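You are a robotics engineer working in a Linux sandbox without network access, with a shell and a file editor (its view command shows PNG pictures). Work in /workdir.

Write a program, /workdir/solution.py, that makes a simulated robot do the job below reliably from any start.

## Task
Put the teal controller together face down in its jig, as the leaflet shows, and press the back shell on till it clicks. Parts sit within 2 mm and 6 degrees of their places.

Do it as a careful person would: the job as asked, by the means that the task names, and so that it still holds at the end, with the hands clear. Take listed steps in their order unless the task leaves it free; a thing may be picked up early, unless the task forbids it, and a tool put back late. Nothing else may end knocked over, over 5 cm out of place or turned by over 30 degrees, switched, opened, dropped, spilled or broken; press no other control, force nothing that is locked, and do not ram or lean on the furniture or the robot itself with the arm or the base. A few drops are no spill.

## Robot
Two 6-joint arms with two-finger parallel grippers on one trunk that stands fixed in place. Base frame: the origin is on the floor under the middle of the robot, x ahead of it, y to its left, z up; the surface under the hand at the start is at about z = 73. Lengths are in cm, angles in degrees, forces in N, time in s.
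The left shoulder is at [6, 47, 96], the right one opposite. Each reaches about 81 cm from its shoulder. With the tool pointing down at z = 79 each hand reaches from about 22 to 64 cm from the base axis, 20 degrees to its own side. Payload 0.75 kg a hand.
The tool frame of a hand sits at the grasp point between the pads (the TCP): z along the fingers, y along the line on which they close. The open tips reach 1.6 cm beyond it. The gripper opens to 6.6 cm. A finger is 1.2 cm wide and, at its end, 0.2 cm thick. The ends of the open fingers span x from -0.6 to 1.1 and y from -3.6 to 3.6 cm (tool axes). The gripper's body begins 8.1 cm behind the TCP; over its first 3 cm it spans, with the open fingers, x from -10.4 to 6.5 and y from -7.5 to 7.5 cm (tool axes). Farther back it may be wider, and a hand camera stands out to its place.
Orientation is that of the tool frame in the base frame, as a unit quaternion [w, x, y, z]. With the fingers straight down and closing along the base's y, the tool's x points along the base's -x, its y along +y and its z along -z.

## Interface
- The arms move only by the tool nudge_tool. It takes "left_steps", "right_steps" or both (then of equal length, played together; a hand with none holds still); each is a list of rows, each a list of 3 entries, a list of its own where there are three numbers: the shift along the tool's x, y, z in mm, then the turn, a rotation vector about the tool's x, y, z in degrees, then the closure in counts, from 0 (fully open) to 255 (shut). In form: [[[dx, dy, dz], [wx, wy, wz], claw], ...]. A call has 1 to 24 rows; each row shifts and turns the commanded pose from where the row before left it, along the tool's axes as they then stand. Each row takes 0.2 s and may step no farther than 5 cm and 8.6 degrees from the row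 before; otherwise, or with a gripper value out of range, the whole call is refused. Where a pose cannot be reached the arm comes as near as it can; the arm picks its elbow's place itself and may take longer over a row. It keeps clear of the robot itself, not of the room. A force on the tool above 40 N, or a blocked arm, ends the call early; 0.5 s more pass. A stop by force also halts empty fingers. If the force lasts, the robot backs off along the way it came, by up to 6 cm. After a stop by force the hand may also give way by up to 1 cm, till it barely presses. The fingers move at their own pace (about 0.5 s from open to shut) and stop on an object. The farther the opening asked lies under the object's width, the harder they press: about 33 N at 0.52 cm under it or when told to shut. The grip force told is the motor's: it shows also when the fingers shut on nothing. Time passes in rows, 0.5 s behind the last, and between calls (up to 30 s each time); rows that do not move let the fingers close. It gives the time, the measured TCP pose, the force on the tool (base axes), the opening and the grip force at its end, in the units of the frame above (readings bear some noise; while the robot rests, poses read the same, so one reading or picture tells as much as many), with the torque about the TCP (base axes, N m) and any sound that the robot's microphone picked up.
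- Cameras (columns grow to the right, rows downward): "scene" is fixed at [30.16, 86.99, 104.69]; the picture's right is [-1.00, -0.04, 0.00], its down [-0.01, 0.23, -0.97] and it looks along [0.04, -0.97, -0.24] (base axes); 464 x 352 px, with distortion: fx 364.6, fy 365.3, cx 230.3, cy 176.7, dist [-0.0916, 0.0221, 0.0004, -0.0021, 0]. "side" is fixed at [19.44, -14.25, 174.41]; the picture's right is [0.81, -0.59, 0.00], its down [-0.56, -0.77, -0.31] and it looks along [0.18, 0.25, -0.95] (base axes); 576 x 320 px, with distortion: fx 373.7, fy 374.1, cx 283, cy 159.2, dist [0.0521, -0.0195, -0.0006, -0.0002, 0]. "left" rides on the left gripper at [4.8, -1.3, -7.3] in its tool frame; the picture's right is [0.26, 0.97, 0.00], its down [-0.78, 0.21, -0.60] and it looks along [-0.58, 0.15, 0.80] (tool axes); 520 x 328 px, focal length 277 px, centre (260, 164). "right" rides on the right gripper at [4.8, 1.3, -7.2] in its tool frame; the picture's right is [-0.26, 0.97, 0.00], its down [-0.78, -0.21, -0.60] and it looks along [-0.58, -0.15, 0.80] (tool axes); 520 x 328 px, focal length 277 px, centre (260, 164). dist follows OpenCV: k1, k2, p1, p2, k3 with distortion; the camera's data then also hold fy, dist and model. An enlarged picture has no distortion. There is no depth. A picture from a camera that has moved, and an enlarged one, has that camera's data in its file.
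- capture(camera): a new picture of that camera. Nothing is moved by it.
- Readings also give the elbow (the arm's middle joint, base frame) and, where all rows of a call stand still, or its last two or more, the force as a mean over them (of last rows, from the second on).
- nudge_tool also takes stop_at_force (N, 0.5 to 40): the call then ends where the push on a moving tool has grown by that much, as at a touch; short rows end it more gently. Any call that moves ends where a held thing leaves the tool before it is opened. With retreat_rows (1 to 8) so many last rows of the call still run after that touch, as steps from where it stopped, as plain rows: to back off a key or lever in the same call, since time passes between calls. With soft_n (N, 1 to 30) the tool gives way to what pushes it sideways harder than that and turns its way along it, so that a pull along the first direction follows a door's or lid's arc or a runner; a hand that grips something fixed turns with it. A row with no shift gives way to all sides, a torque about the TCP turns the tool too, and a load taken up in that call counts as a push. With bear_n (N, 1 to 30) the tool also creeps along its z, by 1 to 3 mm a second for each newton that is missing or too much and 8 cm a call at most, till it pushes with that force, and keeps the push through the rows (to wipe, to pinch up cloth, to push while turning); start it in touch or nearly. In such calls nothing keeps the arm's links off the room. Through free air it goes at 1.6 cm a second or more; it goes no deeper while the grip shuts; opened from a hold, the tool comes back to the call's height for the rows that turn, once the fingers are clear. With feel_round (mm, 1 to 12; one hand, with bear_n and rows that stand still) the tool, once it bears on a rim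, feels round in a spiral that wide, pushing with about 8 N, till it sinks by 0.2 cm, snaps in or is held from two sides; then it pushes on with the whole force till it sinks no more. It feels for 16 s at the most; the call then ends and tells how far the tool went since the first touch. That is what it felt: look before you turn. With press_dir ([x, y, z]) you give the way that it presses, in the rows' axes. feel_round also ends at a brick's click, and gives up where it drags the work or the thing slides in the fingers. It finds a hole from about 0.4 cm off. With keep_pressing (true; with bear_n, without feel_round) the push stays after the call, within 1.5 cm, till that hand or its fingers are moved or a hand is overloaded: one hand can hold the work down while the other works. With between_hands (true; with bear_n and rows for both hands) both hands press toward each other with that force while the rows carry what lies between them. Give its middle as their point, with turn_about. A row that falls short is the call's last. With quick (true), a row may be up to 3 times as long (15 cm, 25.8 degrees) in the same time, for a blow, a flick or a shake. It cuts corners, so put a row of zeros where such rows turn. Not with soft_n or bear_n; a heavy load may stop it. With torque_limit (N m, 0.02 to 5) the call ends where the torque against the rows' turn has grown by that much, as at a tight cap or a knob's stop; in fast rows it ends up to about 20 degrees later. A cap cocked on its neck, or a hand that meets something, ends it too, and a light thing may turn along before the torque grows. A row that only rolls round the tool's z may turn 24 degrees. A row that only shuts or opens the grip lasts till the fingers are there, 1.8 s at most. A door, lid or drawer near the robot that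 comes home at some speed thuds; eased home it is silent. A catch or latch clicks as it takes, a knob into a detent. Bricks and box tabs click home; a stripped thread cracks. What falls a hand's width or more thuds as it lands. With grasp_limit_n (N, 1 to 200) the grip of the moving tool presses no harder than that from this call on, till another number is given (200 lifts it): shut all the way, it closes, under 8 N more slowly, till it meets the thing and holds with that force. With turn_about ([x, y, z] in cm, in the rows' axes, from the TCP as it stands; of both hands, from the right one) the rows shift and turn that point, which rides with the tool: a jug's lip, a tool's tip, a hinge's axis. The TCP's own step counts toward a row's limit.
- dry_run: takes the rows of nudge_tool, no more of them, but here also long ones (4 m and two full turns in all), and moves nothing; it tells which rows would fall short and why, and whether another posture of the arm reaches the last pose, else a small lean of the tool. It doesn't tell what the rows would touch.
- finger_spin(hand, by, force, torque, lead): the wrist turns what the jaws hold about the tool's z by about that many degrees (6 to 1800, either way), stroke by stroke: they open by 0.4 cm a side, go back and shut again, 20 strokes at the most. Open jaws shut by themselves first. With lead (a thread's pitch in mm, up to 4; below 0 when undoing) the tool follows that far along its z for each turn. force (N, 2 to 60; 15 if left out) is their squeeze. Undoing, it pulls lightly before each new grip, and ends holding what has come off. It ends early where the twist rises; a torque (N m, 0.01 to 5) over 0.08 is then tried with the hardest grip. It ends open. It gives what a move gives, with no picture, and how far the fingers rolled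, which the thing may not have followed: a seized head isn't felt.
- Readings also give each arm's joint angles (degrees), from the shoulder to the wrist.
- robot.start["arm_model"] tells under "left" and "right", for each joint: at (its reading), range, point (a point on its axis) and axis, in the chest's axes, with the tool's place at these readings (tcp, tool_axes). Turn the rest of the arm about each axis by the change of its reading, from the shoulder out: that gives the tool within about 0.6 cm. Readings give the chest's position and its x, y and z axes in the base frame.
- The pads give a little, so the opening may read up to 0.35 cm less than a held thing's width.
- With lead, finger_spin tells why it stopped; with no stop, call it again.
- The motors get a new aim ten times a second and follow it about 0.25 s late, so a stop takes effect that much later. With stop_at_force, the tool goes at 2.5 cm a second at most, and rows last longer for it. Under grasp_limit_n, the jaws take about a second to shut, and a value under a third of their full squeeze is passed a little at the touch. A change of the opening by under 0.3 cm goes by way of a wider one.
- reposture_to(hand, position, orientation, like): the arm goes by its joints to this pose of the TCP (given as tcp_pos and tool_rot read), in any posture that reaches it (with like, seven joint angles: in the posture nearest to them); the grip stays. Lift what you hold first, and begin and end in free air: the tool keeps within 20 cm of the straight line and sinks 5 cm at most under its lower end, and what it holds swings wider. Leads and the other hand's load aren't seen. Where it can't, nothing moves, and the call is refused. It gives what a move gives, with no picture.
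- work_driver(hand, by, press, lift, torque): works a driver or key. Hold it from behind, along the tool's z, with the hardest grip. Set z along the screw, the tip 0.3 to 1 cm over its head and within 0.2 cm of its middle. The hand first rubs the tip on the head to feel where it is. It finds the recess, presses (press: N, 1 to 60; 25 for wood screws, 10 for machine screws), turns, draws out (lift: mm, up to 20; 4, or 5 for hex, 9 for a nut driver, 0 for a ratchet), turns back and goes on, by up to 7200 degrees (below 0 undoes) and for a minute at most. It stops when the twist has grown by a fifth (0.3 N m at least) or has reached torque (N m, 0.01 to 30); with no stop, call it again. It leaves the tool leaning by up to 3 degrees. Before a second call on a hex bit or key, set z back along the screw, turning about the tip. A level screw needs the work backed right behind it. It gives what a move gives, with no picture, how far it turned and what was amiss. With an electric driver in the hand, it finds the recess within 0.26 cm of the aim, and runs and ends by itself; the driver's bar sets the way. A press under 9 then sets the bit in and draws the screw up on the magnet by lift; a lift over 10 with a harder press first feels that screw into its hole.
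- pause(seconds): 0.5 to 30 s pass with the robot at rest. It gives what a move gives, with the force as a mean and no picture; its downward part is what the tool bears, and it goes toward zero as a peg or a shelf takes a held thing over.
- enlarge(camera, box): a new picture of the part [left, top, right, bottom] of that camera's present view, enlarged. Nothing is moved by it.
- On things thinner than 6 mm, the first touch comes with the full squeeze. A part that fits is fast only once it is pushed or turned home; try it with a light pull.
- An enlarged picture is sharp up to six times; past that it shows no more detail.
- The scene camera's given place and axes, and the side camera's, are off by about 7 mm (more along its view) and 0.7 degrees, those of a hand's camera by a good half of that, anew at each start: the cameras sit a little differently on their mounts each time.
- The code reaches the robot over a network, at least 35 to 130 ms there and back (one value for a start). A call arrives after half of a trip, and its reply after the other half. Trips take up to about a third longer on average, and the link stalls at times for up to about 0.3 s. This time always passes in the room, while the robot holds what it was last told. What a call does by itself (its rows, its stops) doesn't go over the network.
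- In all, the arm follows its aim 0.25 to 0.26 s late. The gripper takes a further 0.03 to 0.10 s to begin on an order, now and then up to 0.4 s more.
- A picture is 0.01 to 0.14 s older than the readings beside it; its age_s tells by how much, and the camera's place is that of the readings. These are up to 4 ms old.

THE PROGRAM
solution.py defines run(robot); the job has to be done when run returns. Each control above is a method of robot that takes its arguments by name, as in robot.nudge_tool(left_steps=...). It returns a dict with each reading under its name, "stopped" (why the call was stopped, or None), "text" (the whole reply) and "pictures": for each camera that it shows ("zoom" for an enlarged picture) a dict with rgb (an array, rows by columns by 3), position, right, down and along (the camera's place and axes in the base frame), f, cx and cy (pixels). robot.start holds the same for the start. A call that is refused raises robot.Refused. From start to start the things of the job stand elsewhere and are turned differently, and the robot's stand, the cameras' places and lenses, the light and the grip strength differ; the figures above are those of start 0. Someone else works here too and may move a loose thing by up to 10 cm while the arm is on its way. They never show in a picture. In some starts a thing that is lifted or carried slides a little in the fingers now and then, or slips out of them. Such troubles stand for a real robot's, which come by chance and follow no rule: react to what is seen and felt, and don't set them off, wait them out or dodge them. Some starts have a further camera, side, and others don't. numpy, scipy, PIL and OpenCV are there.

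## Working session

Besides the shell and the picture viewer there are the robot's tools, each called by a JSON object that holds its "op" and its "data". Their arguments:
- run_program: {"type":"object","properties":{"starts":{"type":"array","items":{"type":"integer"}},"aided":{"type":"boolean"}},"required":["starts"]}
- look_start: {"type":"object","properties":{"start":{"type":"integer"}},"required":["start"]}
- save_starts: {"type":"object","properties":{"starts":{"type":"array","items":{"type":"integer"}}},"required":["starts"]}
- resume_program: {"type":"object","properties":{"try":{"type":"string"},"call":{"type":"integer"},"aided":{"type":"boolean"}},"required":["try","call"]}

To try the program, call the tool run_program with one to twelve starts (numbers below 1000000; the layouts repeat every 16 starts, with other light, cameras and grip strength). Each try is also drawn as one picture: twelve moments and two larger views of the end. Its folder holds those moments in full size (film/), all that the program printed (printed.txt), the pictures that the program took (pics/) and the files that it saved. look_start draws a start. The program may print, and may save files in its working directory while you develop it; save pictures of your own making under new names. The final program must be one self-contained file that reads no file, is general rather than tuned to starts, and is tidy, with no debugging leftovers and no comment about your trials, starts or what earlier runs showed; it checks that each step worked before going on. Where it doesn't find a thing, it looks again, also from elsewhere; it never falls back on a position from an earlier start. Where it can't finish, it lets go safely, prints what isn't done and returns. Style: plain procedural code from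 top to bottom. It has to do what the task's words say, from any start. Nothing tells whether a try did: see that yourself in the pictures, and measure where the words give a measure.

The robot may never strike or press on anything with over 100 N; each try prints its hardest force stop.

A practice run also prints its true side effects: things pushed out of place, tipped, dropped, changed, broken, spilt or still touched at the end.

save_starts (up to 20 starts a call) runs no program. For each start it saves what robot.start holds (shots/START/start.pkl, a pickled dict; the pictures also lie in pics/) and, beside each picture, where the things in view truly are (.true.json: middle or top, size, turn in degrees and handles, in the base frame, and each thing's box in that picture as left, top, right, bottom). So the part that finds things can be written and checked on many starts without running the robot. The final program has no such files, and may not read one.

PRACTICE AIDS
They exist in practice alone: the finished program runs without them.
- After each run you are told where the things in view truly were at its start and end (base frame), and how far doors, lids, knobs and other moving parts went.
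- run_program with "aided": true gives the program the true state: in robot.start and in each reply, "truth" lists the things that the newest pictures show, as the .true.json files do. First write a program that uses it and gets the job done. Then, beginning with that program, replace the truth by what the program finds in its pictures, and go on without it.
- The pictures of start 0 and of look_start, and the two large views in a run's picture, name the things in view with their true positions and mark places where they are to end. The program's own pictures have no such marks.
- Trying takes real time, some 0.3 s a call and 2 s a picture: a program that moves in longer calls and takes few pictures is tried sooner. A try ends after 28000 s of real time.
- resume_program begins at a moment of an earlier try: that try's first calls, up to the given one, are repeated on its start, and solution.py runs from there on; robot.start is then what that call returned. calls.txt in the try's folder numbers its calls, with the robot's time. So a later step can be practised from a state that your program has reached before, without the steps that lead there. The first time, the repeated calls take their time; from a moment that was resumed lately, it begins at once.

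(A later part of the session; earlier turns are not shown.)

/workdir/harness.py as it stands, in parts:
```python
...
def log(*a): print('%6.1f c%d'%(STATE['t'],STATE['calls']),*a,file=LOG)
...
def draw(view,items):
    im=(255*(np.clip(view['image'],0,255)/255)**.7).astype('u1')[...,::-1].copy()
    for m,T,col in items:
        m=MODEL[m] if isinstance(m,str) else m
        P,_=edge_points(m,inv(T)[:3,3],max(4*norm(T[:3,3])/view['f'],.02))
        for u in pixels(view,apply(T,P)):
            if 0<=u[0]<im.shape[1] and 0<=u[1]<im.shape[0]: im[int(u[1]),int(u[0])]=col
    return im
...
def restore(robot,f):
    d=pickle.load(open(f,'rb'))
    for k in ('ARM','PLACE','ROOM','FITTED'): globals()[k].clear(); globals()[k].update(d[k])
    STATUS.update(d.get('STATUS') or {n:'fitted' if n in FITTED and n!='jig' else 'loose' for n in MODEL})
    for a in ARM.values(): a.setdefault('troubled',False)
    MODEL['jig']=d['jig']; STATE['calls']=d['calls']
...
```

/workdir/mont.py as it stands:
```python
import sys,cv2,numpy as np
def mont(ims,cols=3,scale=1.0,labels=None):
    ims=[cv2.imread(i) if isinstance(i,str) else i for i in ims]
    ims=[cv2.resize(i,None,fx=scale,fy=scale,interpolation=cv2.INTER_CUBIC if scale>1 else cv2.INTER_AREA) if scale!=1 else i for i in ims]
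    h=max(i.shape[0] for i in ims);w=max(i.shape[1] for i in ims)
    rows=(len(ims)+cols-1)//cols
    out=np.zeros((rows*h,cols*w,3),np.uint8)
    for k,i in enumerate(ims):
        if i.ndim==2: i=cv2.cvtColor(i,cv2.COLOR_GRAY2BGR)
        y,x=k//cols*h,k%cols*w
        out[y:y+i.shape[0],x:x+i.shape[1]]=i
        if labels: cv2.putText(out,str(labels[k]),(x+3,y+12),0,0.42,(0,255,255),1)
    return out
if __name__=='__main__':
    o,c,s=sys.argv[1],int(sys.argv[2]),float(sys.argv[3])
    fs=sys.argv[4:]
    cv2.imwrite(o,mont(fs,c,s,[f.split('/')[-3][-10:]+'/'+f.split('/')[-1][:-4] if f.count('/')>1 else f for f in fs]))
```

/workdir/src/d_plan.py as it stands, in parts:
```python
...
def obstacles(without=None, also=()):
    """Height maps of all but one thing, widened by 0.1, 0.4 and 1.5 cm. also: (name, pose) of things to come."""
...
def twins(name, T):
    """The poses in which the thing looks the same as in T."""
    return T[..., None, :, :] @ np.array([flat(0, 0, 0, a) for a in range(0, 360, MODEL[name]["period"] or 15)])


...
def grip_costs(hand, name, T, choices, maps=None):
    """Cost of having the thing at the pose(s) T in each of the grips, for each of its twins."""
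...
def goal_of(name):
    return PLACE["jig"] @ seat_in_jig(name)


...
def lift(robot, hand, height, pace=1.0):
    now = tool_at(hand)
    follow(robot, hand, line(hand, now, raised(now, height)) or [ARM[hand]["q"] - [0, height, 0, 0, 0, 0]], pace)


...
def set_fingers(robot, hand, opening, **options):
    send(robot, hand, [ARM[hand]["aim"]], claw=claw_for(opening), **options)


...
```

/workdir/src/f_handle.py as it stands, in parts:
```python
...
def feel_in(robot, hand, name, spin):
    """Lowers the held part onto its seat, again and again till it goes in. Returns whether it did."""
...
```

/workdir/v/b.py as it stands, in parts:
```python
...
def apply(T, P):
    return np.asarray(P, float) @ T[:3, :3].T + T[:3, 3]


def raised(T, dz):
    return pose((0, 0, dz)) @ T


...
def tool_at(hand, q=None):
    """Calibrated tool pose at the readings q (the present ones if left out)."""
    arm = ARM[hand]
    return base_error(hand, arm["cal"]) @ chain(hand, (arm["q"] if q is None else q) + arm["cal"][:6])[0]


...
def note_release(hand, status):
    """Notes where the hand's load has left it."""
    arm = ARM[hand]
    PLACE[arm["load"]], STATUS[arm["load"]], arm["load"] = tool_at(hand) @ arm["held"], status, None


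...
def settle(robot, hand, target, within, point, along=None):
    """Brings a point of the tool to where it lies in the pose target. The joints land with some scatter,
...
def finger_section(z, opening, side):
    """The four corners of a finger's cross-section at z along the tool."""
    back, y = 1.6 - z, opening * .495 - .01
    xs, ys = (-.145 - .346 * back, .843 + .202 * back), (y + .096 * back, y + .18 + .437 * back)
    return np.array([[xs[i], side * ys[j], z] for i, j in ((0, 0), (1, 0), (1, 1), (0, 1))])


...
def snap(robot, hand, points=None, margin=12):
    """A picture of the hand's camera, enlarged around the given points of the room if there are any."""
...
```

```bash
cd /workdir && awk '/CHECKPOINT done orange/{f=1} f' runs/046_start135/log.txt | grep -v "DEVIATE\|settled\|RESYNC\|   #" | cut -c1-195 | head -60
```

```text
 399.0 c221 CHECKPOINT done orange
 399.0 c221 PLAN white 0.1 right lean 15 1.4 None
 410.9 c225 see#53 white r r1.5 q 0.63 seen 0.54 paint 1.00 share 1.00 next 0.59 [ 28.28 -31.58  74.45] yaw -83.6 tilt 2.0 err [ -1.24 -18.78] yaw 0.0 tilt(true) 0 z 0.85 0.1s
 410.9 c226 see#54 white r r1.5 q 0.75 seen 0.69 paint 1.00 share 1.00 next 0.63 [ 27.91 -31.11  75.79] yaw -42.5 tilt 80.6 err [ -1.31 -18.84] yaw 0.0 tilt(true) 0 z 2.19 0.7s
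 410.9 c226 lies otherwise [  0.32  -1.63  -0.   -75.95  17.58 -20.51]
 410.9 c226 PLAN white 2.5 right lean 30 1.4 None
 422.9 c229 see#55 white r r1.5 q 0.59 seen 0.50 paint 1.00 share 0.85 next 0.56 [ 27.3  -30.16  75.58] yaw 167.4 tilt 92.8 err [ -2.28 -17.95] yaw 0.0 tilt(true) 0 z 1.98 0.2s
 422.9 c230 see#56 white r r1.5 q 0.55 seen 0.49 paint 1.00 share 0.76 next 0.55 [ 27.21 -31.48  76.58] yaw -147.8 tilt 176.2 err [ -2.31 -18.64] yaw -0.0 tilt(true) 0 z 2.98 0.8s
 427.4 c232 candidate white [ 29.03 -31.59  73.6 ]
 427.4 c233 see#57 white r r1.5 q 0.65 seen 0.56 paint 1.00 share 1.00 next 0.64 [ 28.9  -31.46  73.75] yaw -7.6 tilt 3.9 err [ -0.56 -18.68] yaw 0.0 tilt(true) 0 z 0.15 0.1s
 427.4 c234 see#58 white r r1.5 q 0.73 seen 0.67 paint 1.00 share 1.00 next 0.65 [ 29.81 -32.29  76.74] yaw 117.9 tilt 77.1 err [  0.04 -18.97] yaw -0.0 tilt(true) 0 z 3.14 0.6s
 427.4 c234 candidate white [ 28.39 -31.91  73.6 ]
 427.4 c235 see#59 white r r1.5 q 0.65 seen 0.56 paint 1.00 share 1.00 next 0.62 [ 28.86 -31.43  73.69] yaw -2.5 tilt 5.1 err [ -0.6  -18.66] yaw 0.0 tilt(true) 0 z 0.09 0.1s
 427.4 c236 see#60 white r r1.5 q 0.73 seen 0.67 paint 1.00 share 1.00 next 0.65 [ 29.79 -32.29  76.68] yaw 149.4 tilt 77.4 err [  0.02 -18.97] yaw 0.0 tilt(true) 0 z 3.08 0.6s
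 427.4 c236 candidate white [ 20.02 -24.47  73.  ]
 427.4 c237 see#61 white r r1.5 q 0.58 seen 0.49 paint 1.00 share 1.00 next 0.58 [ 20.11 -24.59  72.9 ] yaw 9.5 tilt 9.4 err [ -9.47 -11.83] yaw 0.0 tilt(true) 0 z -0.70 0.2s
 427.4 c238 see#62 white r r1.5 q 0.59 seen 0.50 paint 1.00 share 1.00 next 0.59 [ 20.46 -24.83  73.35] yaw -2.8 tilt 11.2 err [ -9.16 -12.05] yaw 0.0 tilt(true) 0 z -0.25 1.5s
 433.5 c240 candidate white [ 28.87 -31.11  73.6 ]
 433.5 c241 see#63 white r r1.5 q 0.68 seen 0.59 paint 1.00 share 1.00 next 0.65 [ 28.69 -30.78  74.68] yaw 9.8 tilt 4.0 err [ -0.82 -18.02] yaw 0.0 tilt(true) 0 z 1.08 0.2s
 433.5 c242 see#64 white r r1.5 q 0.74 seen 0.68 paint 1.00 share 1.00 next 0.72 [ 28.41 -30.25  75.98] yaw -64.0 tilt 68.2 err [ -0.82 -17.94] yaw 0.0 tilt(true) 0 z 2.38 0.8s
 433.5 c242 candidate white [ 27.27 -32.07  73.6 ]
 433.5 c243 see#65 white r r1.5 q 0.69 seen 0.60 paint 1.00 share 1.00 next 0.64 [ 28.6  -30.85  74.66] yaw 4.7 tilt 4.0 err [ -0.86 -18.07] yaw 0.0 tilt(true) 0 z 1.06 0.2s
 433.5 c244 see#66 white r r1.5 q 0.76 seen 0.70 paint 0.93 share 1.00 next 0.73 [ 27.92 -30.52  75.96] yaw -32.5 tilt 68.2 err [ -1.32 -18.21] yaw 0.0 tilt(true) 0 z 2.36 0.6s
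 433.5 c244 candidate white [ 22.75 -26.27  88.  ]
 433.5 c245 see#67 white r r1.5 q 0.59 seen 0.50 paint 0.80 share 1.00 next 0.58 [ 23.73 -26.58  88.8 ] yaw 3.4 tilt 13.7 err [ -5.77 -13.64] yaw 0.0 tilt(true) 0 z 15.20 0.2s
 433.5 c246 see#68 white r r1.5 q 0.63 seen 0.57 paint 0.93 share 1.00 next 0.61 [ 23.18 -26.09  88.63] yaw -85.9 tilt 69.2 err [ -6.3  -13.85] yaw 0.0 tilt(true) 0 z 15.03 0.7s
 485.1 c277 candidate white [48.59 -7.01 75.38]
 490.0 c280 see#69 white r r1.5 q 0.88 seen 0.79 paint 1.00 share 1.00 next 0.65 [47.56 -7.56 76.31] yaw -11.1 tilt 3.2 err [18.03  5.23] yaw -0.0 tilt(true) 0 z 2.71 0.1s
 490.0 c280 PLAN white 0.0 right lean 10 1.4 None
 496.8 c283 see#70 white r r1.5 q 0.95 seen 0.86 paint 1.00 share 1.00 next 0.93 [48.12 -7.11 75.59] yaw -85.6 tilt 6.4 err [18.63  5.76] yaw 0.0 tilt(true) 0 z 1.99 0.1s
 499.0 c286 see#71 white r r0.6 q 0.84 seen 0.75 paint 0.55 share 0.50 next 0.81 [48.05 -7.17 74.18] yaw -85.5 tilt 6.8 err [18.58  5.69] yaw -0.0 tilt(true) 0 z 0.58 0.1s
 499.0 c287 see#72 white r r0.6 q 0.70 seen 0.73 paint -0.53 share 0.71 next 0.68 [48.44 -6.64 74.37] yaw -149.4 tilt 22.2 err [18.81  5.97] yaw -0.0 tilt(true) 0 z 0.77 0.7s
 508.9 c297 BLOCKED [ 0.15  1.75  1.64  0.01 -0.33 -0.32] [ 1.48 -6.57 -8.32 -0.4   0.6   0.08]
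 511.6 c299 PLAN white inf left lean -50 1.4 None
 511.6 c299 SHOVE white inf None inf
 516.2 c301 see#73 under [ 0.    0.    0.   -0.07 -0.33 -0.06] seen 0.82 share 0.99
 516.2 c302 see#74 white r r0.4 q 0.77 seen 0.72 paint 0.62 share 0.50 next 0.73 [48.35 -7.01 74.11] yaw -92.3 tilt 9.6 err [18.76  5.75] yaw 0.0 tilt(true) 0 z 0.51 0.6s
 516.2 c302 SEATED white [-0.25  0.17 -0.    9.06  3.41 -2.22] -0.20 [73.6, 74.8] 0
 520.5 c304 see#75 under [-0.04  0.01 -0.05  0.13 -0.16 -0.14] seen 0.82 share 1.00
 520.5 c305 see#76 white r r0.4 q 0.68 seen 0.59 paint 0.68 share 0.65 next 0.67 [48.46 -7.38 74.42] yaw -87.8 tilt 1.5 err [18.96  5.41] yaw -0.0 tilt(true) 0 z 0.82 0.6s
 520.5 c305 SEATED white [ 0.17  0.25  0.   -0.85  1.51  2.69] 0.16 [73.6, 74.8] 0
 520.5 c305 PLAN white inf left lean -50 1.4 None
 520.5 c305 SHOVE white inf None inf
 525.7 c307 candidate white [48.28 -7.07 75.31]
 525.7 c308 see#77 white r r1.5 q 0.96 seen 0.87 paint 1.00 share 1.00 next 0.96 [48.29 -7.14 76.41] yaw -2.4 tilt 3.5 err [18.82  5.66] yaw 0.0 tilt(true) 0 z 2.81 0.1s
 525.7 c308 PLAN white 0.3 right lean 20 1.4 None
 527.9 c310 see#78 white r r1.5 q 0.95 seen 0.86 paint 1.00 share 1.00 next 0.86 [47.   -5.9  75.43] yaw -79.8 tilt 4.9 err [17.55  6.89] yaw 0.0 tilt(true) 0 z 1.83 0.1s
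 527.9 c310 lies otherwise [ 0.76 -1.31  1.32 -0.   -0.    0.  ]
 527.9 c310 PLAN white 0.4 right lean 5 1.4 None
 544.2 c314 see#79 white r r1.5 q 0.83 seen 0.83 paint -0.62 share 1.00 next 0.77 [47.11 -5.85 75.44] yaw -90.6 tilt 5.6 err [17.66  6.94] yaw 0.0 tilt(true) 0 z 1.84 0.1s
 544.2 c315 see#80 white r r1.5 q 0.90 seen 0.85 paint 0.59 share 0.51 next 0.87 [48.22 -7.08 76.  ] yaw 2.1 tilt 177.0 err [18.7  5.7] yaw -0.0 tilt(true) 0 z 2.40 0.6s
 544.2 c315 lies otherwise [  0.91   1.49   4.42  10.9  176.71   0.81]
 544.2 c315 PLAN white inf left lean -50 1.4 None
 544.2 c315 SHOVE white inf None inf
 550.0 c317 see#81 under [ 0.03 -0.01  0.05 -0.36  0.29  0.11] seen 0.80 share 0.83
 550.0 c318 see#82 white r r0.4 q 0.69 seen 0.64 paint 1.00 share 0.88 next 0.68 [48.52 -7.58 74.94] yaw -98.6 tilt 14.0 err [19.08  5.09] yaw 0.0 tilt(true) 0 z 1.34 0.6s
 550.0 c318 SEATED white [ 0.02  0.15 -0.   -6.84 12.04 -7.37] 0.63 [73.6, 74.8] 0
 557.2 c321 see#83 under [ 0.   -0.    0.01  0.17 -0.14  0.06] seen 0.83 share 0.99
 557.2 c322 see#84 white r r0.4 q 0.77 seen 0.68 paint 1.00 share 0.46 next 0.74 [48.21 -7.07 74.08] yaw -89.9 tilt 0.7 err [18.72  5.72] yaw -0.0 tilt(true) 0 z 0.48 0.5s
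 557.2 c322 SEATED white [-0.21  0.02 -0.   -0.19  0.67  0.43] -0.24 [73.6, 74.8] 0
```

```bash
cd /workdir && awk '/CHECKPOINT done yellow/{f=1} f' runs/046_start139/log.txt | grep -v "settled\|   #" | cut -c1-195 | head -56; grep -n "thud" -B6 runs/046_start139/log.txt | cut -c1-190
```

```text
 696.0 c422 CHECKPOINT done yellow
 696.0 c422 PLAN sheet 0.0 right lean 15 4.4 None
 711.1 c426 see#89 sheet r r1.5 q 0.95 seen 0.86 paint 1.00 share 0.76 next 0.95 [45.2  -4.32 74.58] yaw -94.6 tilt 0.3 err [-0.3  -0.32] yaw -0.6 tilt(true) 0 z 0.08 0.2s
 714.1 c430 see#90 sheet r r0.6 q 0.95 seen 0.86 paint 1.00 share 0.76 next 0.95 [45.18 -4.32 74.56] yaw -94.6 tilt 0.2 err [-0.32 -0.32] yaw -0.6 tilt(true) 0 z 0.06 0.2s
 718.4 c434 shut 4.33 12.5 grip error [-0.    0.   -0.04  0.1   0.18 -0.1 ]
 719.6 c436 see#91 sheet r r0.3 q 0.94 seen 0.85 paint 0.81 share 0.64 next 0.94 [45.15 -4.36 76.08] yaw -94.4 tilt 0.9  0.2s
 719.6 c436 held change [ 0.02 -0.    0.05 -0.91 -0.03  0.05] opening 4.33
 722.9 c438 see#92 sheet r r0.3 q 0.91 seen 0.82 paint 1.00 share 0.65 next 0.91 [51.99 -4.83 79.64] yaw -91.0 tilt 1.7  0.4s
 722.9 c438 held change [ 0.   -0.    0.01  0.21  0.08 -0.01] opening 4.33
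 722.9 c439 see#93 jig r r2.0 q 0.73 seen 0.78 paint 0.87 share 0.31 next 0.73 [ 53.73 -13.05  73.51] yaw -91.3 tilt 0.1  0.2s
 722.9 c439 jig change [ 0.03 -0.12 -0.11 -0.68  0.03 -0.29]
 725.2 c440 CHECKPOINT over sheet
 727.0 c443 see#94 seat change [ 0.09  0.02  0.06 -0.01 -0.12  0.15] seen 0.81 share 0.17
 734.6 c452 before [0.1  0.06 0.25]
 736.0 c453 after [-0.09 -0.01 -0.05] [-3.6 -1.2  3.3]
 739.2 c454 rubbed [-0.14 -0.07 -0.44] [1.  0.8 2.2]
 739.2 c455 see#95 seat change [-0.01 -0.05  0.05  0.3  -0.07  0.18] seen 0.81 share 0.24
 739.2 c455 seen at [-0.1  -0.1  -0.47]
 739.2 c455 down [-0.1  -0.1  -0.47] [1.  0.8 2.2]
 745.0 c458 RESYNC [ 0.   0.  -0.4  0.   0.   0. ]
 745.0 c459 see#96 under [-0.02  0.08 -0.09  0.46  0.1   0.1 ] seen 0.75 share 0.93
 745.0 c460 see#97 sheet r r0.4 q 0.94 seen 0.85 paint 1.00 share 0.97 next 0.94 [ 53.64 -13.14  75.61] yaw -91.5 tilt 1.0 err [-0.37 -0.44] yaw -0.5 tilt(true) 0 z 0.11 0.3s
 745.0 c460 SEATED sheet [ 0.14 -0.06 -0.    0.24 -0.07 -0.66] 0.17 [75.5, 76.0] 0
 745.0 c460 CHECKPOINT done sheet
 745.0 c460 PLAN board 0.6 right lean 20 4.8 None
 748.8 c462 see#98 board r r1.5 q 0.89 seen 0.82 paint 0.41 share 0.84 next 0.89 [ 62.07 -26.09  74.53] yaw -97.6 tilt 0.2 err [-0.43 -0.59] yaw -0.6 tilt(true) 0 z 0.03 0.3s
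 751.0 c465 see#99 board r r0.6 q 0.90 seen 0.83 paint 0.46 share 0.82 next 0.90 [ 62.05 -26.09  74.53] yaw -97.6 tilt 0.0 err [-0.45 -0.59] yaw -0.6 tilt(true) 0 z 0.03 0.3s
 756.9 c471 shut 4.7 21.2 grip error [-0.02  0.    0.2  -0.41  0.06  0.14]
 758.1 c473 see#100 board r r0.3 q 0.92 seen 0.83 paint 0.76 share 0.73 next 0.92 [ 61.75 -26.08  75.89] yaw -97.6 tilt 3.0  0.5s
 758.1 c473 held change [-0.02 -0.01  0.08 -2.89 -0.28 -0.01] opening 4.7
 761.3 c475 see#101 board r r0.3 q 0.91 seen 0.82 paint 0.56 share 0.73 next 0.91 [ 61.78 -16.96  81.3 ] yaw -90.9 tilt 1.2  0.3s
 761.3 c475 held change [ 0.   -0.   -0.01  0.27  0.06  0.06] opening 4.7
 761.3 c476 see#102 jig r r2.0 q 0.80 seen 0.83 paint 0.63 share 0.33 next 0.79 [ 53.8  -13.01  73.64] yaw -90.7 tilt 0.6  0.3s
 761.3 c476 jig change [-0.09  0.02  0.12 -0.23 -0.21  0.11]
 764.5 c477 CHECKPOINT over board
 766.7 c480 see#103 seat change [ 0.1  -0.07 -0.05  0.01 -0.09 -0.15] seen 0.80 share 0.15
 770.0 c484 before [0.07 0.09 0.36]
 771.0 c485 after [-0.11 -0.01 -0.29] [-5.  -2.4  1. ]
 771.8 c486 further [-0.08 -0.04 -0.39] [-7.2 -4.3  2.3]
 771.8 c487 see#104 seat change [ 0.   -0.04 -0.02  0.04  0.01 -0.1 ] seen 0.82 share 0.24
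 771.8 c487 seen at [-0.03 -0.03 -0.37]
 773.4 c488 down [-0.06 -0.06 -0.32] [ 2.1  1.  -4.3]
 779.0 c492 see#105 under [-0.45  0.3  -0.17  0.34  0.92 -1.42] seen 0.52 share 0.81
 783.6 c494 see#106 under [-0.2  -0.74  0.2  -1.13  1.03 -0.24] seen 0.52 share 0.88
 786.0 c496 candidate board [ 52.19 -21.76  74.07]
 786.0 c497 see#107 board r r1.5 q 0.60 seen 0.53 paint 0.47 share 0.72 next 0.59 [ 52.15 -21.21  74.67] yaw -87.2 tilt 2.3 err [-0.84 -9.2 ] yaw 27.8 tilt(true) 8 z -14.93 0.2s
 786.0 c498 see#108 board r r1.5 q 0.61 seen 0.52 paint 0.59 share 0.76 next 0.58 [ 51.99 -21.42  74.7 ] yaw 94.4 tilt 2.0 err [-1.   -9.42] yaw -150.6 tilt(true) 8 z -14.90 0.7s
 786.0 c498 candidate board [ 49.76 -24.84  73.6 ]
 786.0 c499 see#109 board r r1.5 q 0.60 seen 0.52 paint 0.90 share 0.91 next 0.59 [ 49.34 -25.52  73.43] yaw -152.4 tilt 3.4 err [ -3.67 -13.51] yaw -37.4 tilt(true) 8 z -16.17 0.2s
 786.0 c500 see#110 board r r1.5 q 0.63 seen 0.54 paint 0.62 share 1.00 next 0.57 [ 49.08 -25.98  74.15] yaw -66.8 tilt 7.5 err [ -3.89 -14.  ] yaw 48.2 tilt(true) 8 z -15.45 0.7s
 786.0 c500 candidate board [ 52.35 -19.39  74.1 ]
 786.0 c501 see#111 board r r1.5 q 0.53 seen 0.46 paint 0.67 share 0.48 next 0.52 [ 53.2  -20.33  73.89] yaw 134.3 tilt 6.2 err [ 0.23 -8.35] yaw -110.7 tilt(true) 8 z -15.81 0.2s
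 786.0 c502 see#112 board r r1.5 q 0.59 seen 0.52 paint 0.47 share 0.63 next 0.58 [ 52.73 -20.92  74.61] yaw 81.4 tilt 2.9 err [-0.25 -8.92] yaw -163.6 tilt(true) 8 z -15.09 0.7s
 792.8 c504 candidate board [ 49.28 -19.24  73.6 ]
 792.8 c505 see#113 board r r1.5 q 0.55 seen 0.47 paint 0.57 share 0.60 next 0.54 [ 48.87 -17.82  73.51] yaw -57.0 tilt 1.4 err [-10.74   2.58] yaw 84.0 tilt(true) 30 z -12.39 0.2s
 792.8 c506 see#114 board r r1.5 q 0.57 seen 0.51 paint 0.86 share 0.46 next 0.57 [ 50.07 -18.99  74.19] yaw -63.1 tilt 10.3 err [-9.49  1.43] yaw 77.9 tilt(true) 30 z -11.71 0.8s
361- 873.5 c565 candidate board [ 44.96 -21.    73.6 ]
362- 873.5 c566 see#133 board r r1.5 q 0.62 seen 0.53 paint 0.61 share 1.00 next 0.62 [ 45.31 -20.81  73.84] yaw 85.9 tilt 3.2 err [-14.38  -0.1 ] yaw -158.1 tilt(true) 35 z -9.66 0.3s
363- 873.5 c567 see#134 board r r1.5 q 0.62 seen 0.53 paint 0.60 share 1.00 next 0.60 [ 45.45 -19.94  74.21] yaw -92.2 tilt 1.0 err [-14.25   0.76] yaw 23.8 tilt(true) 35 z -9.29 1.3s
364- 873.5 c567 candidate board [ 55.09 -13.05  74.81]
365- 873.5 c568 see#135 board r r1.5 q 0.63 seen 0.54 paint 0.74 share 0.48 next 0.61 [ 54.35 -13.37  74.6 ] yaw -8.5 tilt 4.2 err [-5.36  7.34] yaw 107.5 tilt(true) 35 z -8.90 0.3s
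366- 873.5 c569 see#136 board r r1.5 q 0.60 seen 0.56 paint 0.24 share 0.52 next 0.59 [ 54.56 -11.95  75.11] yaw 150.6 tilt 1.6 err [-5.15  8.75] yaw -93.4 tilt(true) 35 z -8.39 1.1s
367: 924.6 c597 SOUND heard: thud, thud
```

```bash
cd /workdir && python3 mont.py v/m.png 3 1.0 runs/046_start90/o/0{51,56,65,66,68,69,70,72,89}.jpg; python3 mont.py v/m2.png 3 1.0 runs/046_start139/o/{101,103,104,105,106,107}.jpg
```

```text
(no output)
```

View /workdir/v/m.png

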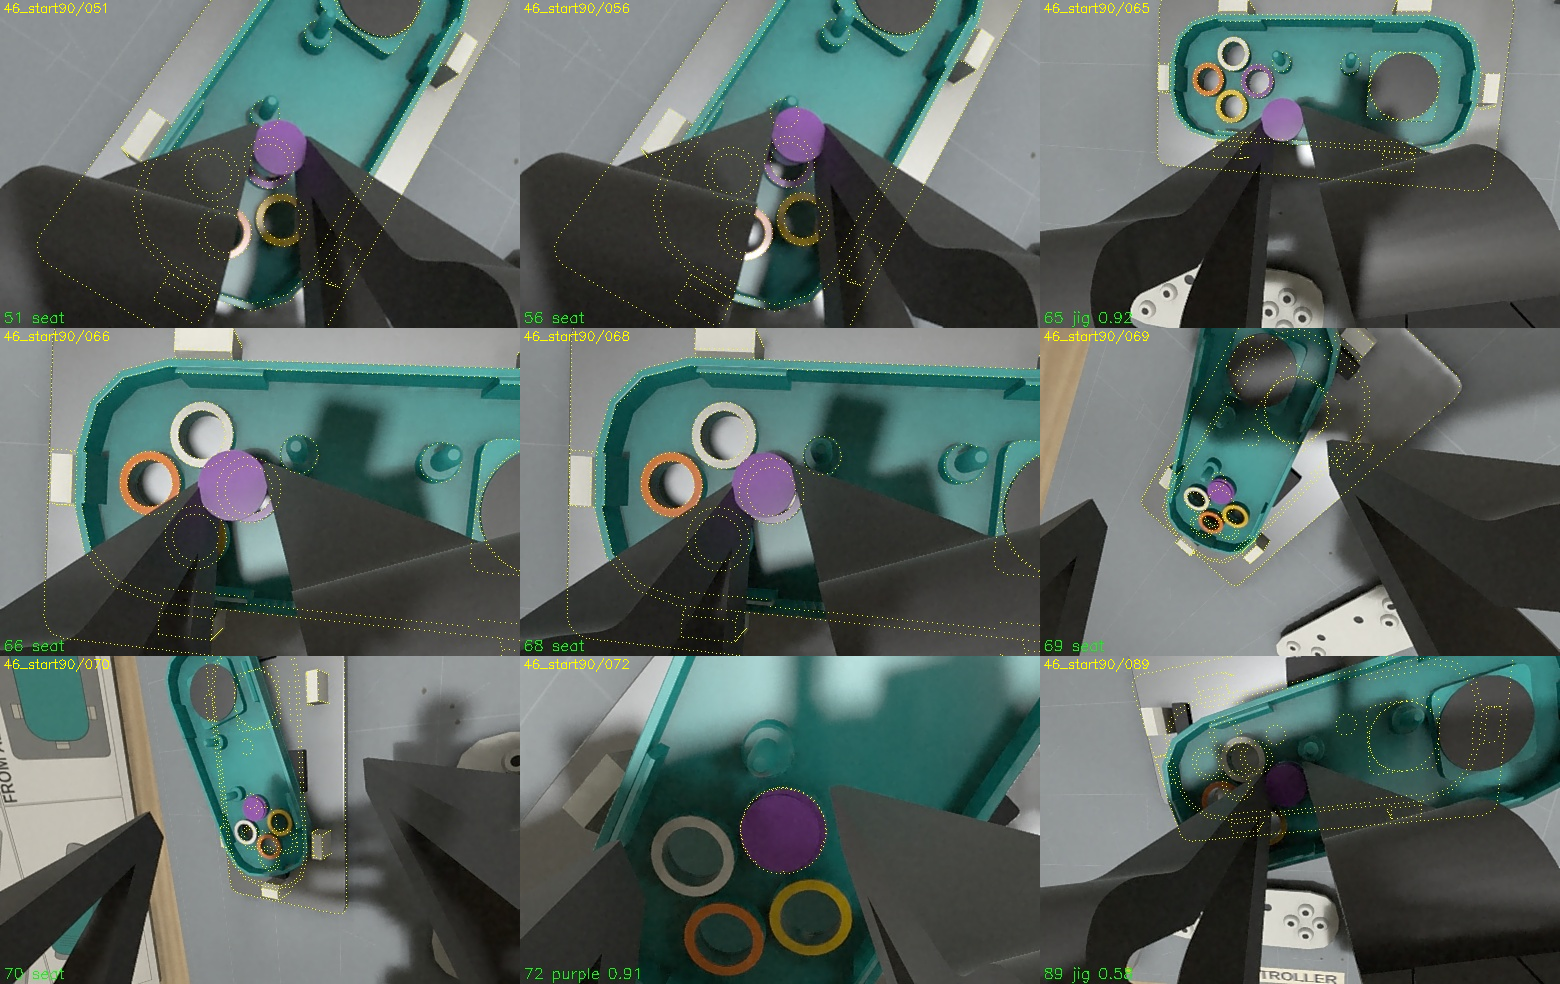

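View /workdir/v/m2.png

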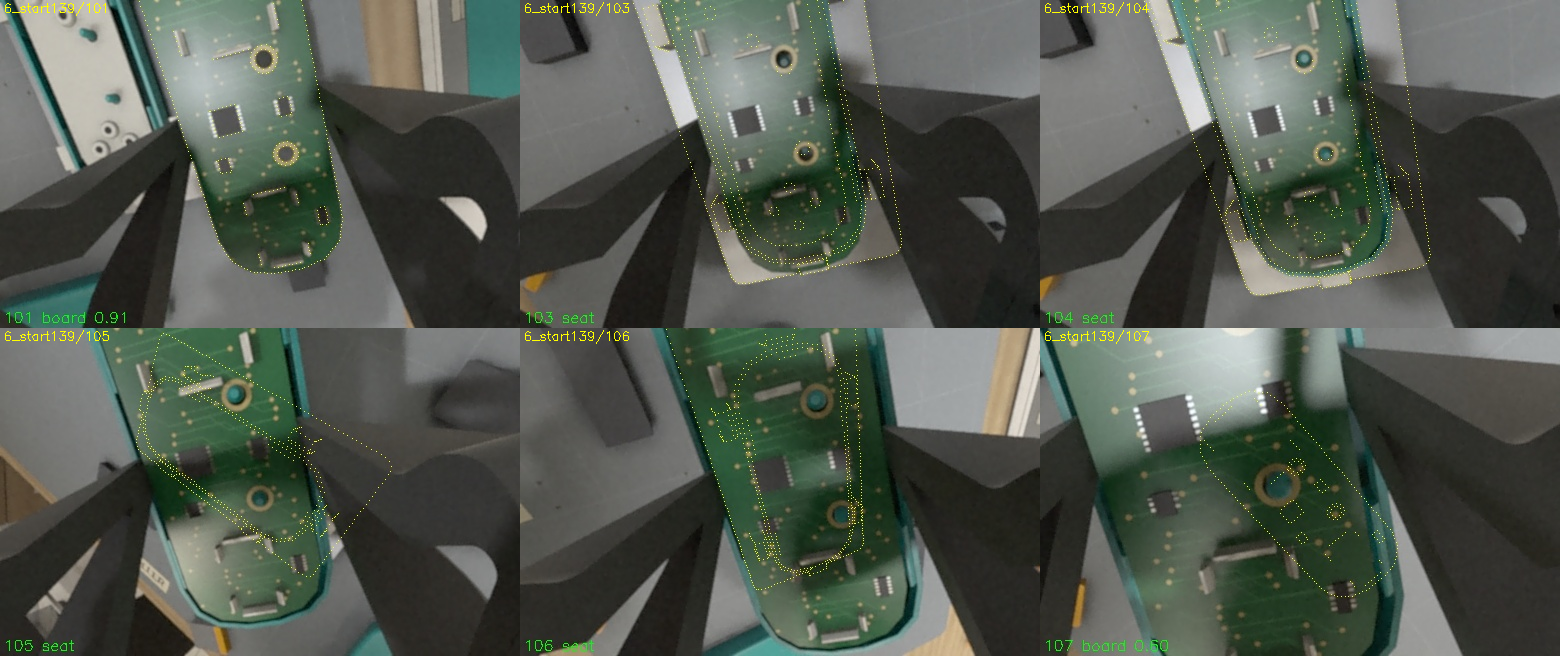

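```bash
cd /workdir && sed -n '376,386p' runs/046_start90/calls.txt | cut -c1-330; echo; sed -n '485,494p' runs/046_start139/calls.txt | cut -c1-330; ls runs/046_start90/pics | sed -n '1,5p'; grep -n "PINS\|^RINGS" src/b_models.py | head -3; sed -n 55,78p src/b_models.py; sed -n 183,205p src/b_models.py
```

```text
376 599.8 s nudge_tool
377 600.6 s nudge_tool
378 600.7 s enlarge
379 601.6 s nudge_tool
380 602.4 s nudge_tool
381 603.2 s nudge_tool
382 605.0 s nudge_tool
383 606.8 s nudge_tool
384 610.5 s nudge_tool
385 610.6 s enlarge
386 615.5 s nudge_tool

485 771.0 s nudge_tool
486 771.8 s nudge_tool
487 771.9 s capture
488 773.4 s nudge_tool
489 774.7 s nudge_tool
490 776.3 s nudge_tool
491 779.0 s nudge_tool
492 779.1 s enlarge
493 783.6 s nudge_tool
494 783.7 s enlarge
000_left.json
000_left.png
000_right.json
000_right.png
000_scene.json
6:RINGS = {"purple": (-2.75, 0), "orange": (-5.25, 0), "white": (-4, 1.25), "yellow": (-4, -1.25)}
7:PINS = ((-1.6, .9), (1.6, .9))
88:    for x, y in PINS:
        cv2.fillPoly(high, corners, z1, shift=4)
    i, j = np.nonzero(high[::4, ::4] > 0)
    skin = np.vstack([np.c_[np.c_[j, i] * 4 / CELLS - size[:2] - .1, z[4 * i, 4 * j]] for z in (low, (low + high) / 2, high)])
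    return dict(size=size, low=cv2.dilate(low, None), high=cv2.erode(high, None), skin=skin, edges=np.vstack(edges),
                paints=paints, face=face, period=period, drums=drums, painted=painted)


def jig_model():
    plate, pads = outline(8.8, 4.6, .64), [box(0, 0, 1.2, 2.4), box(6.46, 0, .35, .8), box(-6.46, 0, .35, .8)]
    solids = [(plate, 0, .5)] + [(pad, 0, 1.0) for pad in pads]
    edges = [rim(plate, .5)] + [rim(pad, 1.0) for pad in pads]
    stands = [flat(s * 7.065, 0, 0, 90 - 90 * s) for s in (1, -1)]
    stands += [flat(x, s * 2.965, 0, 90 * s) for s in (1, -1) for x in (4.1, -4.1)]
    side = np.array([[0, .5], [0, 1.5], [.25, 1.85], [.81, 1.85], [.81, .5]])
    for T in stands:
        solids += [(apply(T, at(box(.4, 0, .4, .69), 0))[:, :2], 0, 1.5), (apply(T, at(box(.53, 0, .28, .69), 0))[:, :2], 0, 1.85)]
        a, b = (apply(T, np.insert(side, 1, y, 1)) for y in (.69, -.69))
        edges += [np.stack([a[:-1], a[1:]], 1), np.stack([b[:-1], b[1:]], 1), np.stack([a[1:4], b[1:4]], 1)]
    paints = [("white", np.array([apply(T, [.45, 0, 1.7]) for T in stands]),
               np.array([apply(T, [.45, y, .5]) for T in stands for y in (1.8, -1.8)])),
              ("dark", at(box(0, 0, .6, 1.5), 1), at(box(0, 0, 2.2, 1.5), .5))]
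    return model(solids, edges, paints, .8, 180)


                paints=paints if part["size"][0] > 3 else m["paints"])


def finger_section(z, opening, side):
    """The four corners of a finger's cross-section at z along the tool."""
    back, y = 1.6 - z, opening * .495 - .01
    xs, ys = (-.145 - .346 * back, .843 + .202 * back), (y + .096 * back, y + .18 + .437 * back)
    return np.array([[xs[i], side * ys[j], z] for i, j in ((0, 0), (1, 0), (1, 1), (0, 1))])


def fingers_model(opening):
    """The outline of the two fingers, in the tool's frame."""
    edges = []
    for side in (1, -1):
        tip, root = finger_section(1.6, opening, side), finger_section(-2, opening, side)
        edges += [[tip[0], tip[1]], [tip[0], root[0]], [tip[2], root[2]]]
    return dict(edges=np.array(edges), drums=())


def finger_points(opening):
    mix = np.linspace(0, 1, 4)[:, None, None]
    sections = [finger_section(z, opening, side) for z in (1.6, 1.3, 1, .5, 0, -.8, -1.7, -2.7, -4) for side in (1, -1)]
    return np.vstack([(s[[0, 3]] * mix + s[[1, 2]] * (1 - mix)).reshape(-1, 3) for s in sections])
```

```bash
cd /workdir && cat res.sh stub.py; awk '$2=="c462"{f=1} $2=="c476"{f=0} f' runs/046_start139/log.txt | cut -c1-170 | head -30; cat > rel.py <<'E'
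import glob,re,numpy as np
def vec(s): return [np.array(x.replace(',',' ').split(),float) for x in re.findall(r'\[([^\]]*)\]',s)]
out=[]
for d in sorted(glob.glob('runs/04[2-6]*/log.txt')):
    name=None
    for l in open(d):
        w=l.split()
        if len(w)<4: continue
        if w[2]=='PLAN': name=w[3]; lean=w[7] if len(w)>7 else ''
        if w[2]=='shut': ge=vec(l)[0]; z=ge[2]; roll=0
        if w[2]=='held': z+=vec(l)[0][2]; roll+=vec(l)[0][3]
        if w[2]=='down' and name in('board','sheet'):
            dn=vec(l)[0]; e={'board':.7,'sheet':1.05}[name]; s={'board':1.2,'sheet':.85}[name]
            out.append((name,s+e+dn[2]-.2-z-1.09,d[5:17],lean,ge[2],z,roll,dn,vec(l)[1]))
for o in sorted(out,key=lambda o:(o[0],o[1])):
    if o[1]<.22: print(o[0],'%.2f'%o[1],*o[2:4],'ge %.2f z %.2f roll %.1f'%o[4:7],o[7],o[8])
for n in ('board','sheet'): print(n,np.percentile([o[1] for o in out if o[0]==n],[5,25,50,75,95]).round(2),sum(o[0]==n for o in out))
E
python3 rel.py
```

```text
#!/bin/bash
# res.sh rundir call : exp.py that resumes there
cat > /workdir/exp.py <<X
def experiment(robot):
    restore(robot,'/workdir/runs/$1/cp$2.pkl')
    carry_on(robot)
X
import glob
for _f in sorted(glob.glob('/workdir/src/[a-y]_*.py'))+['/workdir/harness.py']+glob.glob('/workdir/exp.py'): exec(compile(open(_f).read(),_f,'exec'))
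 748.8 c462 see#98 board r r1.5 q 0.89 seen 0.82 paint 0.41 share 0.84 next 0.89 [ 62.07 -26.09  74.53] yaw -97.6 tilt 0.2 err [-0.43 -0.59] yaw -0.6 tilt(true) 0 z 0.03 
 751.0 c464 settled 2 [ 0.03  0.11  0.16 -0.09  0.15  0.09]
 751.0 c465 see#99 board r r0.6 q 0.90 seen 0.83 paint 0.46 share 0.82 next 0.90 [ 62.05 -26.09  74.53] yaw -97.6 tilt 0.0 err [-0.45 -0.59] yaw -0.6 tilt(true) 0 z 0.03 
 755.4 c470 settled 5 [ 0.26 -0.01  0.35  0.01  0.26  0.06]
 756.9 c471 shut 4.7 21.2 grip error [-0.02  0.    0.2  -0.41  0.06  0.14]
 758.1 c473 see#100 board r r0.3 q 0.92 seen 0.83 paint 0.76 share 0.73 next 0.92 [ 61.75 -26.08  75.89] yaw -97.6 tilt 3.0  0.5s
 758.1 c473 held change [-0.02 -0.01  0.08 -2.89 -0.28 -0.01] opening 4.7
 761.3 c475 see#101 board r r0.3 q 0.91 seen 0.82 paint 0.56 share 0.73 next 0.91 [ 61.78 -16.96  81.3 ] yaw -90.9 tilt 1.2  0.3s
 761.3 c475 held change [ 0.   -0.   -0.01  0.27  0.06  0.06] opening 4.7
board -0.04 042_start66/ 25 ge 0.13 z 0.17 roll -0.1 [-0.06 -0.06 -0.48] [ 6.7  4.5 -4.2]
board 0.02 046_start139 20 ge 0.20 z 0.27 roll -2.6 [-0.06 -0.06 -0.32] [ 2.1  1.  -4.3]
board 0.08 046_start137 15 ge 0.07 z 0.18 roll -3.4 [-0.08 -0.12 -0.35] [-4.7 -4.8  1.2]
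board 0.12 046_start132 15 ge 0.01 z 0.10 roll -1.9 [-0.09 -0.1  -0.39] [ 0.   1.1 -3.7]
board 0.15 044_start66/ 25 ge 0.09 z 0.13 roll -1.8 [-0.03  0.05 -0.33] [ 2.9  1.8 -3.3]
board 0.15 046_start131 25 ge 0.20 z 0.27 roll -4.0 [ 0.09 -0.05 -0.19] [ 5.1  3.9 -5.4]
board 0.16 045_start95/ 35 ge 0.22 z 0.26 roll -1.8 [-0.04  0.03 -0.19] [10.   6.9 -5.6]
board 0.18 044_start75/ 25 ge 0.06 z 0.10 roll -0.4 [-0.07  0.01 -0.33] [ 2.4  1.5 -2.6]
board 0.18 046_start67/ 25 ge 0.04 z 0.09 roll -0.9 [-0.03 -0.06 -0.34] [-5.7 -3.8  2.2]
board 0.19 045_start94/ 30 ge -0.01 z 0.05 roll 0.5 [-0.1  -0.07 -0.37] [10.9  7.7 -5. ]
board 0.19 046_start135 15 ge 0.00 z 0.09 roll -1.7 [ 0.02 -0.01 -0.33] [-2.1 -1.   1.9]
board 0.19 045_start91/ 25 ge 0.15 z 0.18 roll -1.5 [-0.01  0.04 -0.24] [0.8 0.5 1.6]
board 0.20 042_start79/ 35 ge 0.02 z 0.02 roll 2.8 [-0.1  -0.08 -0.39] [ 2.1  1.6 -3.3]
board 0.21 045_start92/ 25 ge 0.02 z 0.05 roll -1.7 [ 0.03  0.06 -0.35] [-5.4 -4.9  2.2]
sheet -0.11 046_start132 15 ge 0.01 z 0.28 roll -1.6 [-0.08  0.04 -0.44] [-4.9 -4.9  3.8]
sheet -0.04 046_start130 25 ge 0.03 z 0.03 roll -1.1 [-0.1  -0.11 -0.62] [ 7.2  4.2 -3.8]
sheet -0.02 045_start88/ 25 ge -0.10 z -0.03 roll 0.5 [-0.06  0.04 -0.66] [ 2.2  0.3 -2.7]
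sheet 0.03 046_start131 25 ge 0.06 z 0.13 roll -4.2 [-0.1  -0.05 -0.45] [ 1.6  2.2 -4.4]
sheet 0.04 045_start95/ 35 ge 0.03 z 0.10 roll -1.4 [-0.13 -0.2  -0.47] [12.2  8.9 -5. ]
sheet 0.05 046_start128 15 ge 0.05 z 0.11 roll -0.8 [-0.08  0.05 -0.45] [-5.4  4.7  1.2]
sheet 0.05 045_start92/ 15 ge 0.06 z 0.12 roll 1.7 [-0.06  0.07 -0.44] [-6.2  5.3  1.2]
sheet 0.06 046_start135 20 ge -0.03 z 0.15 roll 3.0 [-0.09 -0.11 -0.4 ] [-2.7 -2.2  1.8]
sheet 0.07 042_start66/ 25 ge 0.03 z 0.07 roll -0.1 [-0.1  -0.02 -0.47] [ 4.9  3.5 -2.8]
sheet 0.08 044_start75/ 20 ge 0.02 z 0.06 roll -0.6 [ 0.05 -0.08 -0.47] [ 4.1  3.  -4.2]
sheet 0.09 044_start67/ 25 ge -0.01 z 0.18 roll -5.0 [-0.09 -0.06 -0.34] [-2.1 -1.1  2.4]
sheet 0.09 045_start83/ 25 ge 0.09 z 0.10 roll 0.2 [-0.07 -0.08 -0.42] [-1.8 -1.6  1.4]
sheet 0.12 045_start86/ 25 ge -0.02 z 0.08 roll -1.6 [-0.1   0.07 -0.41] [-1.4  0.9  0.3]
sheet 0.12 046_start139 15 ge -0.04 z 0.02 roll -0.7 [-0.1  -0.1  -0.47] [1.  0.8 2.2]
sheet 0.16 045_start82/ 25 ge 0.00 z 0.00 roll 0.3 [-0.02 -0.09 -0.45] [ 9.3  5.5 -2.8]
sheet 0.17 045_start93/ 15 ge -0.07 z 0.06 roll -2.8 [-0.09 -0.1  -0.38] [-3.5 -3.   1.8]
sheet 0.18 045_start81/ 15 ge -0.00 z 0.07 roll -0.5 [-0.09  0.06 -0.36] [-3.6  0.6  2.6]
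sheet 0.19 046_start142 30 ge -0.06 z 0.09 roll 4.0 [-0.1  -0.01 -0.33] [12.8  9.2 -4.3]
sheet 0.19 046_start67/ 25 ge -0.01 z 0.02 roll 0.6 [-0.08 -0.09 -0.4 ] [-2.9 -2.2  2.9]
sheet 0.20 045_start99/ 25 ge 0.02 z 0.03 roll 0.7 [ 0.01 -0.05 -0.38] [-8.7 -5.8  2.2]
sheet 0.20 046_start137 15 ge -0.05 z 0.01 roll 1.7 [-0.08 -0.1  -0.4 ] [-5.2 -4.4  1.5]
sheet 0.21 046_start138 15 ge -0.04 z 0.00 roll -0.4 [-0.08 -0.11 -0.4 ] [-3.5 -3.3  2.4]
sheet 0.22 042_start78/ 30 ge 0.00 z 0.02 roll -0.1 [-0.08 -0.06 -0.37] [-3.5 -1.1  1.5]
sheet 0.22 046_start135 30 ge 0.07 z -0.07 roll -4.1 [-0.1  -0.06 -0.46] [ 5.6  3.4 -5.5]
board [0.04 0.17 0.22 0.31 0.39] 28
sheet [-0.03  0.06  0.16  0.21  0.29] 29
```

```bash
cd /workdir && cat > exp.py <<'E'
def truth_line(robot,hand,label):
    v=snap(robot,hand); t=STATE['truth']; n=STATE['n']=STATE['n']+1
    cv2.imwrite('o/%03d.jpg'%n,draw(v,[]))
    log(label,'#%d'%n,'pinch',apply(inv(PLACE['jig'])@tool_at(hand),PINCH),'open',ARM[hand]['opening'],STATE['last'].get(hand+'_finger_force'),ARM[hand]['force'],
        {k:(t[k]['centre'],t[k]['yaw'],t[k]['tilt']) for k in ('front','purple','board','jig') if k in t and (k!='board' or '139' in os.getcwd())})
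def experiment(robot):
    s=os.getcwd().split('start')[-1]
    cp,name,hand={'90':(358,'purple','right'),'139':(477,'board','right')}[s]
    restore(robot,'/workdir/runs/046_start%s/cp%d.pkl'%(s,cp))
    arm, (_, _, entry, _, release) = ARM[hand], SEAT[name]
    grip = dict(pose=inv(arm["held"]), width=arm["width"])
    cost = grip_costs(hand, name, raised(goal_of(name), release), [grip], obstacles())[:, 0]
    cost = np.minimum(cost, 50 + grip_costs(hand, name, goal_of(name), [grip])[:, 0])
    spin = twins(name, np.eye(4))[cost.argmin()]
    settle(robot, hand, raised(goal_of(name) @ spin, entry + .6) @ inv(arm["held"]), (.2, .2, .25, 2), arm["held"][:3, 3])
    log('feel',feel_in(robot,hand,name,spin))
    log('fingers',apply(inv(goal_of('front'))@tool_at(hand),np.r_[finger_section(1.6,arm['opening'],1),finger_section(1.6,arm['opening'],-1)]).tolist().__repr__()[:0],'\n',apply(inv(goal_of('front'))@tool_at(hand),np.r_[finger_section(1.6,arm['opening'],1),finger_section(1.6,arm['opening'],-1)]))
    truth_line(robot,hand,'before')
    narrow = name=='board'
    note_release(hand,'laid')
    set_fingers(robot, hand, arm["opening"] + .34 if narrow else arm["width"] + .6)
    truth_line(robot,hand,'opened')
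    for k in range(6):
        lift(robot,hand,.4)
        truth_line(robot,hand,'lifted')
E
```

```text
(no output)
```

{"op": "resume_program", "data": {"try": "046_start90", "call": 358, "aided": true}}

```text
start 90: the program ran to its end; ended at 619 s after 46 calls; force stops 0; side effects: pad front is still touched; picture: runs/047_start90/film.png
truly, at the start (base frame, cm): controller jig middle [54.8, -7.6, 74.5], turned -80.0 degrees; front shell middle [58.7, 10.7, 74.5], turned -102.0 degrees; orange pad button middle [45.8, -23.0, 74.2], turned 25.0 degrees; white pad button middle [32.3, -0.4, 74.2], turned -69.0 degrees; purple pad button middle [36.1, 19.2, 74.2], turned 28.0 degrees; yellow pad button middle [30.1, -4.1, 73.6], turned -104.0 degrees; direction key middle [46.1, 18.3, 74.2], turned -17.0 degrees; rubber key sheet middle [40.5, -4.0, 74.7], turned -94.0 degrees; main board middle [57.5, -25.5, 74.8], turned -97.0 degrees; pouch battery middle [36.1, 5.7, 74.0], turned 148.0 degrees; vibration motor middle [50.1, -36.9, 74.1], turned -61.0 degrees; back shell middle [39.7, -34.6, 74.5], turned 88.0 degrees; project mat middle [48.0, -6.0, 73.7], turned -90.0 degrees; controller leaflet middle [77.6, -8.2, 86.3], turned -94.0 degrees
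truly, at the end (base frame, cm): controller jig middle [51.9, -9.2, 74.5], turned -90.0 degrees; front shell middle [51.9, -9.2, 77.6], turned -90.0 degrees; orange pad button middle [45.8, -23.0, 74.2], turned 25.0 degrees; white pad button middle [32.3, -0.4, 74.2], turned -69.0 degrees; purple pad button middle [52.0, -6.4, 77.0], turned 133.0 degrees; yellow pad button middle [30.1, -4.1, 73.6], turned -104.0 degrees; direction key middle [51.9, -13.1, 76.8], turned -91.0 degrees; rubber key sheet middle [40.1, -4.3, 74.7], turned -92.0 degrees; main board middle [57.5, -25.5, 74.8], turned -97.0 degrees; pouch battery middle [36.1, 5.7, 74.0], turned 148.0 degrees; vibration motor middle [50.1, -36.9, 74.1], turned -61.0 degrees; back shell middle [39.7, -34.6, 74.5], turned 88.0 degrees; project mat middle [48.0, -6.0, 73.7], turned -90.0 degrees; controller leaflet middle [77.6, -8.2, 86.3], turned -94.0 degrees; orange t-shirt middle [78.6, -41.7, 76.2], its own corners (two of the hem, then the upper outer ends) [[79.0, -49.6, 73.1], [78.2, -42.4, 73.1], [88.4, -36.8, 73.1], [70.9, -47.2, 73.1]], the middle of its top edge [80.8, -33.3, 73.5], 20% lying open
```

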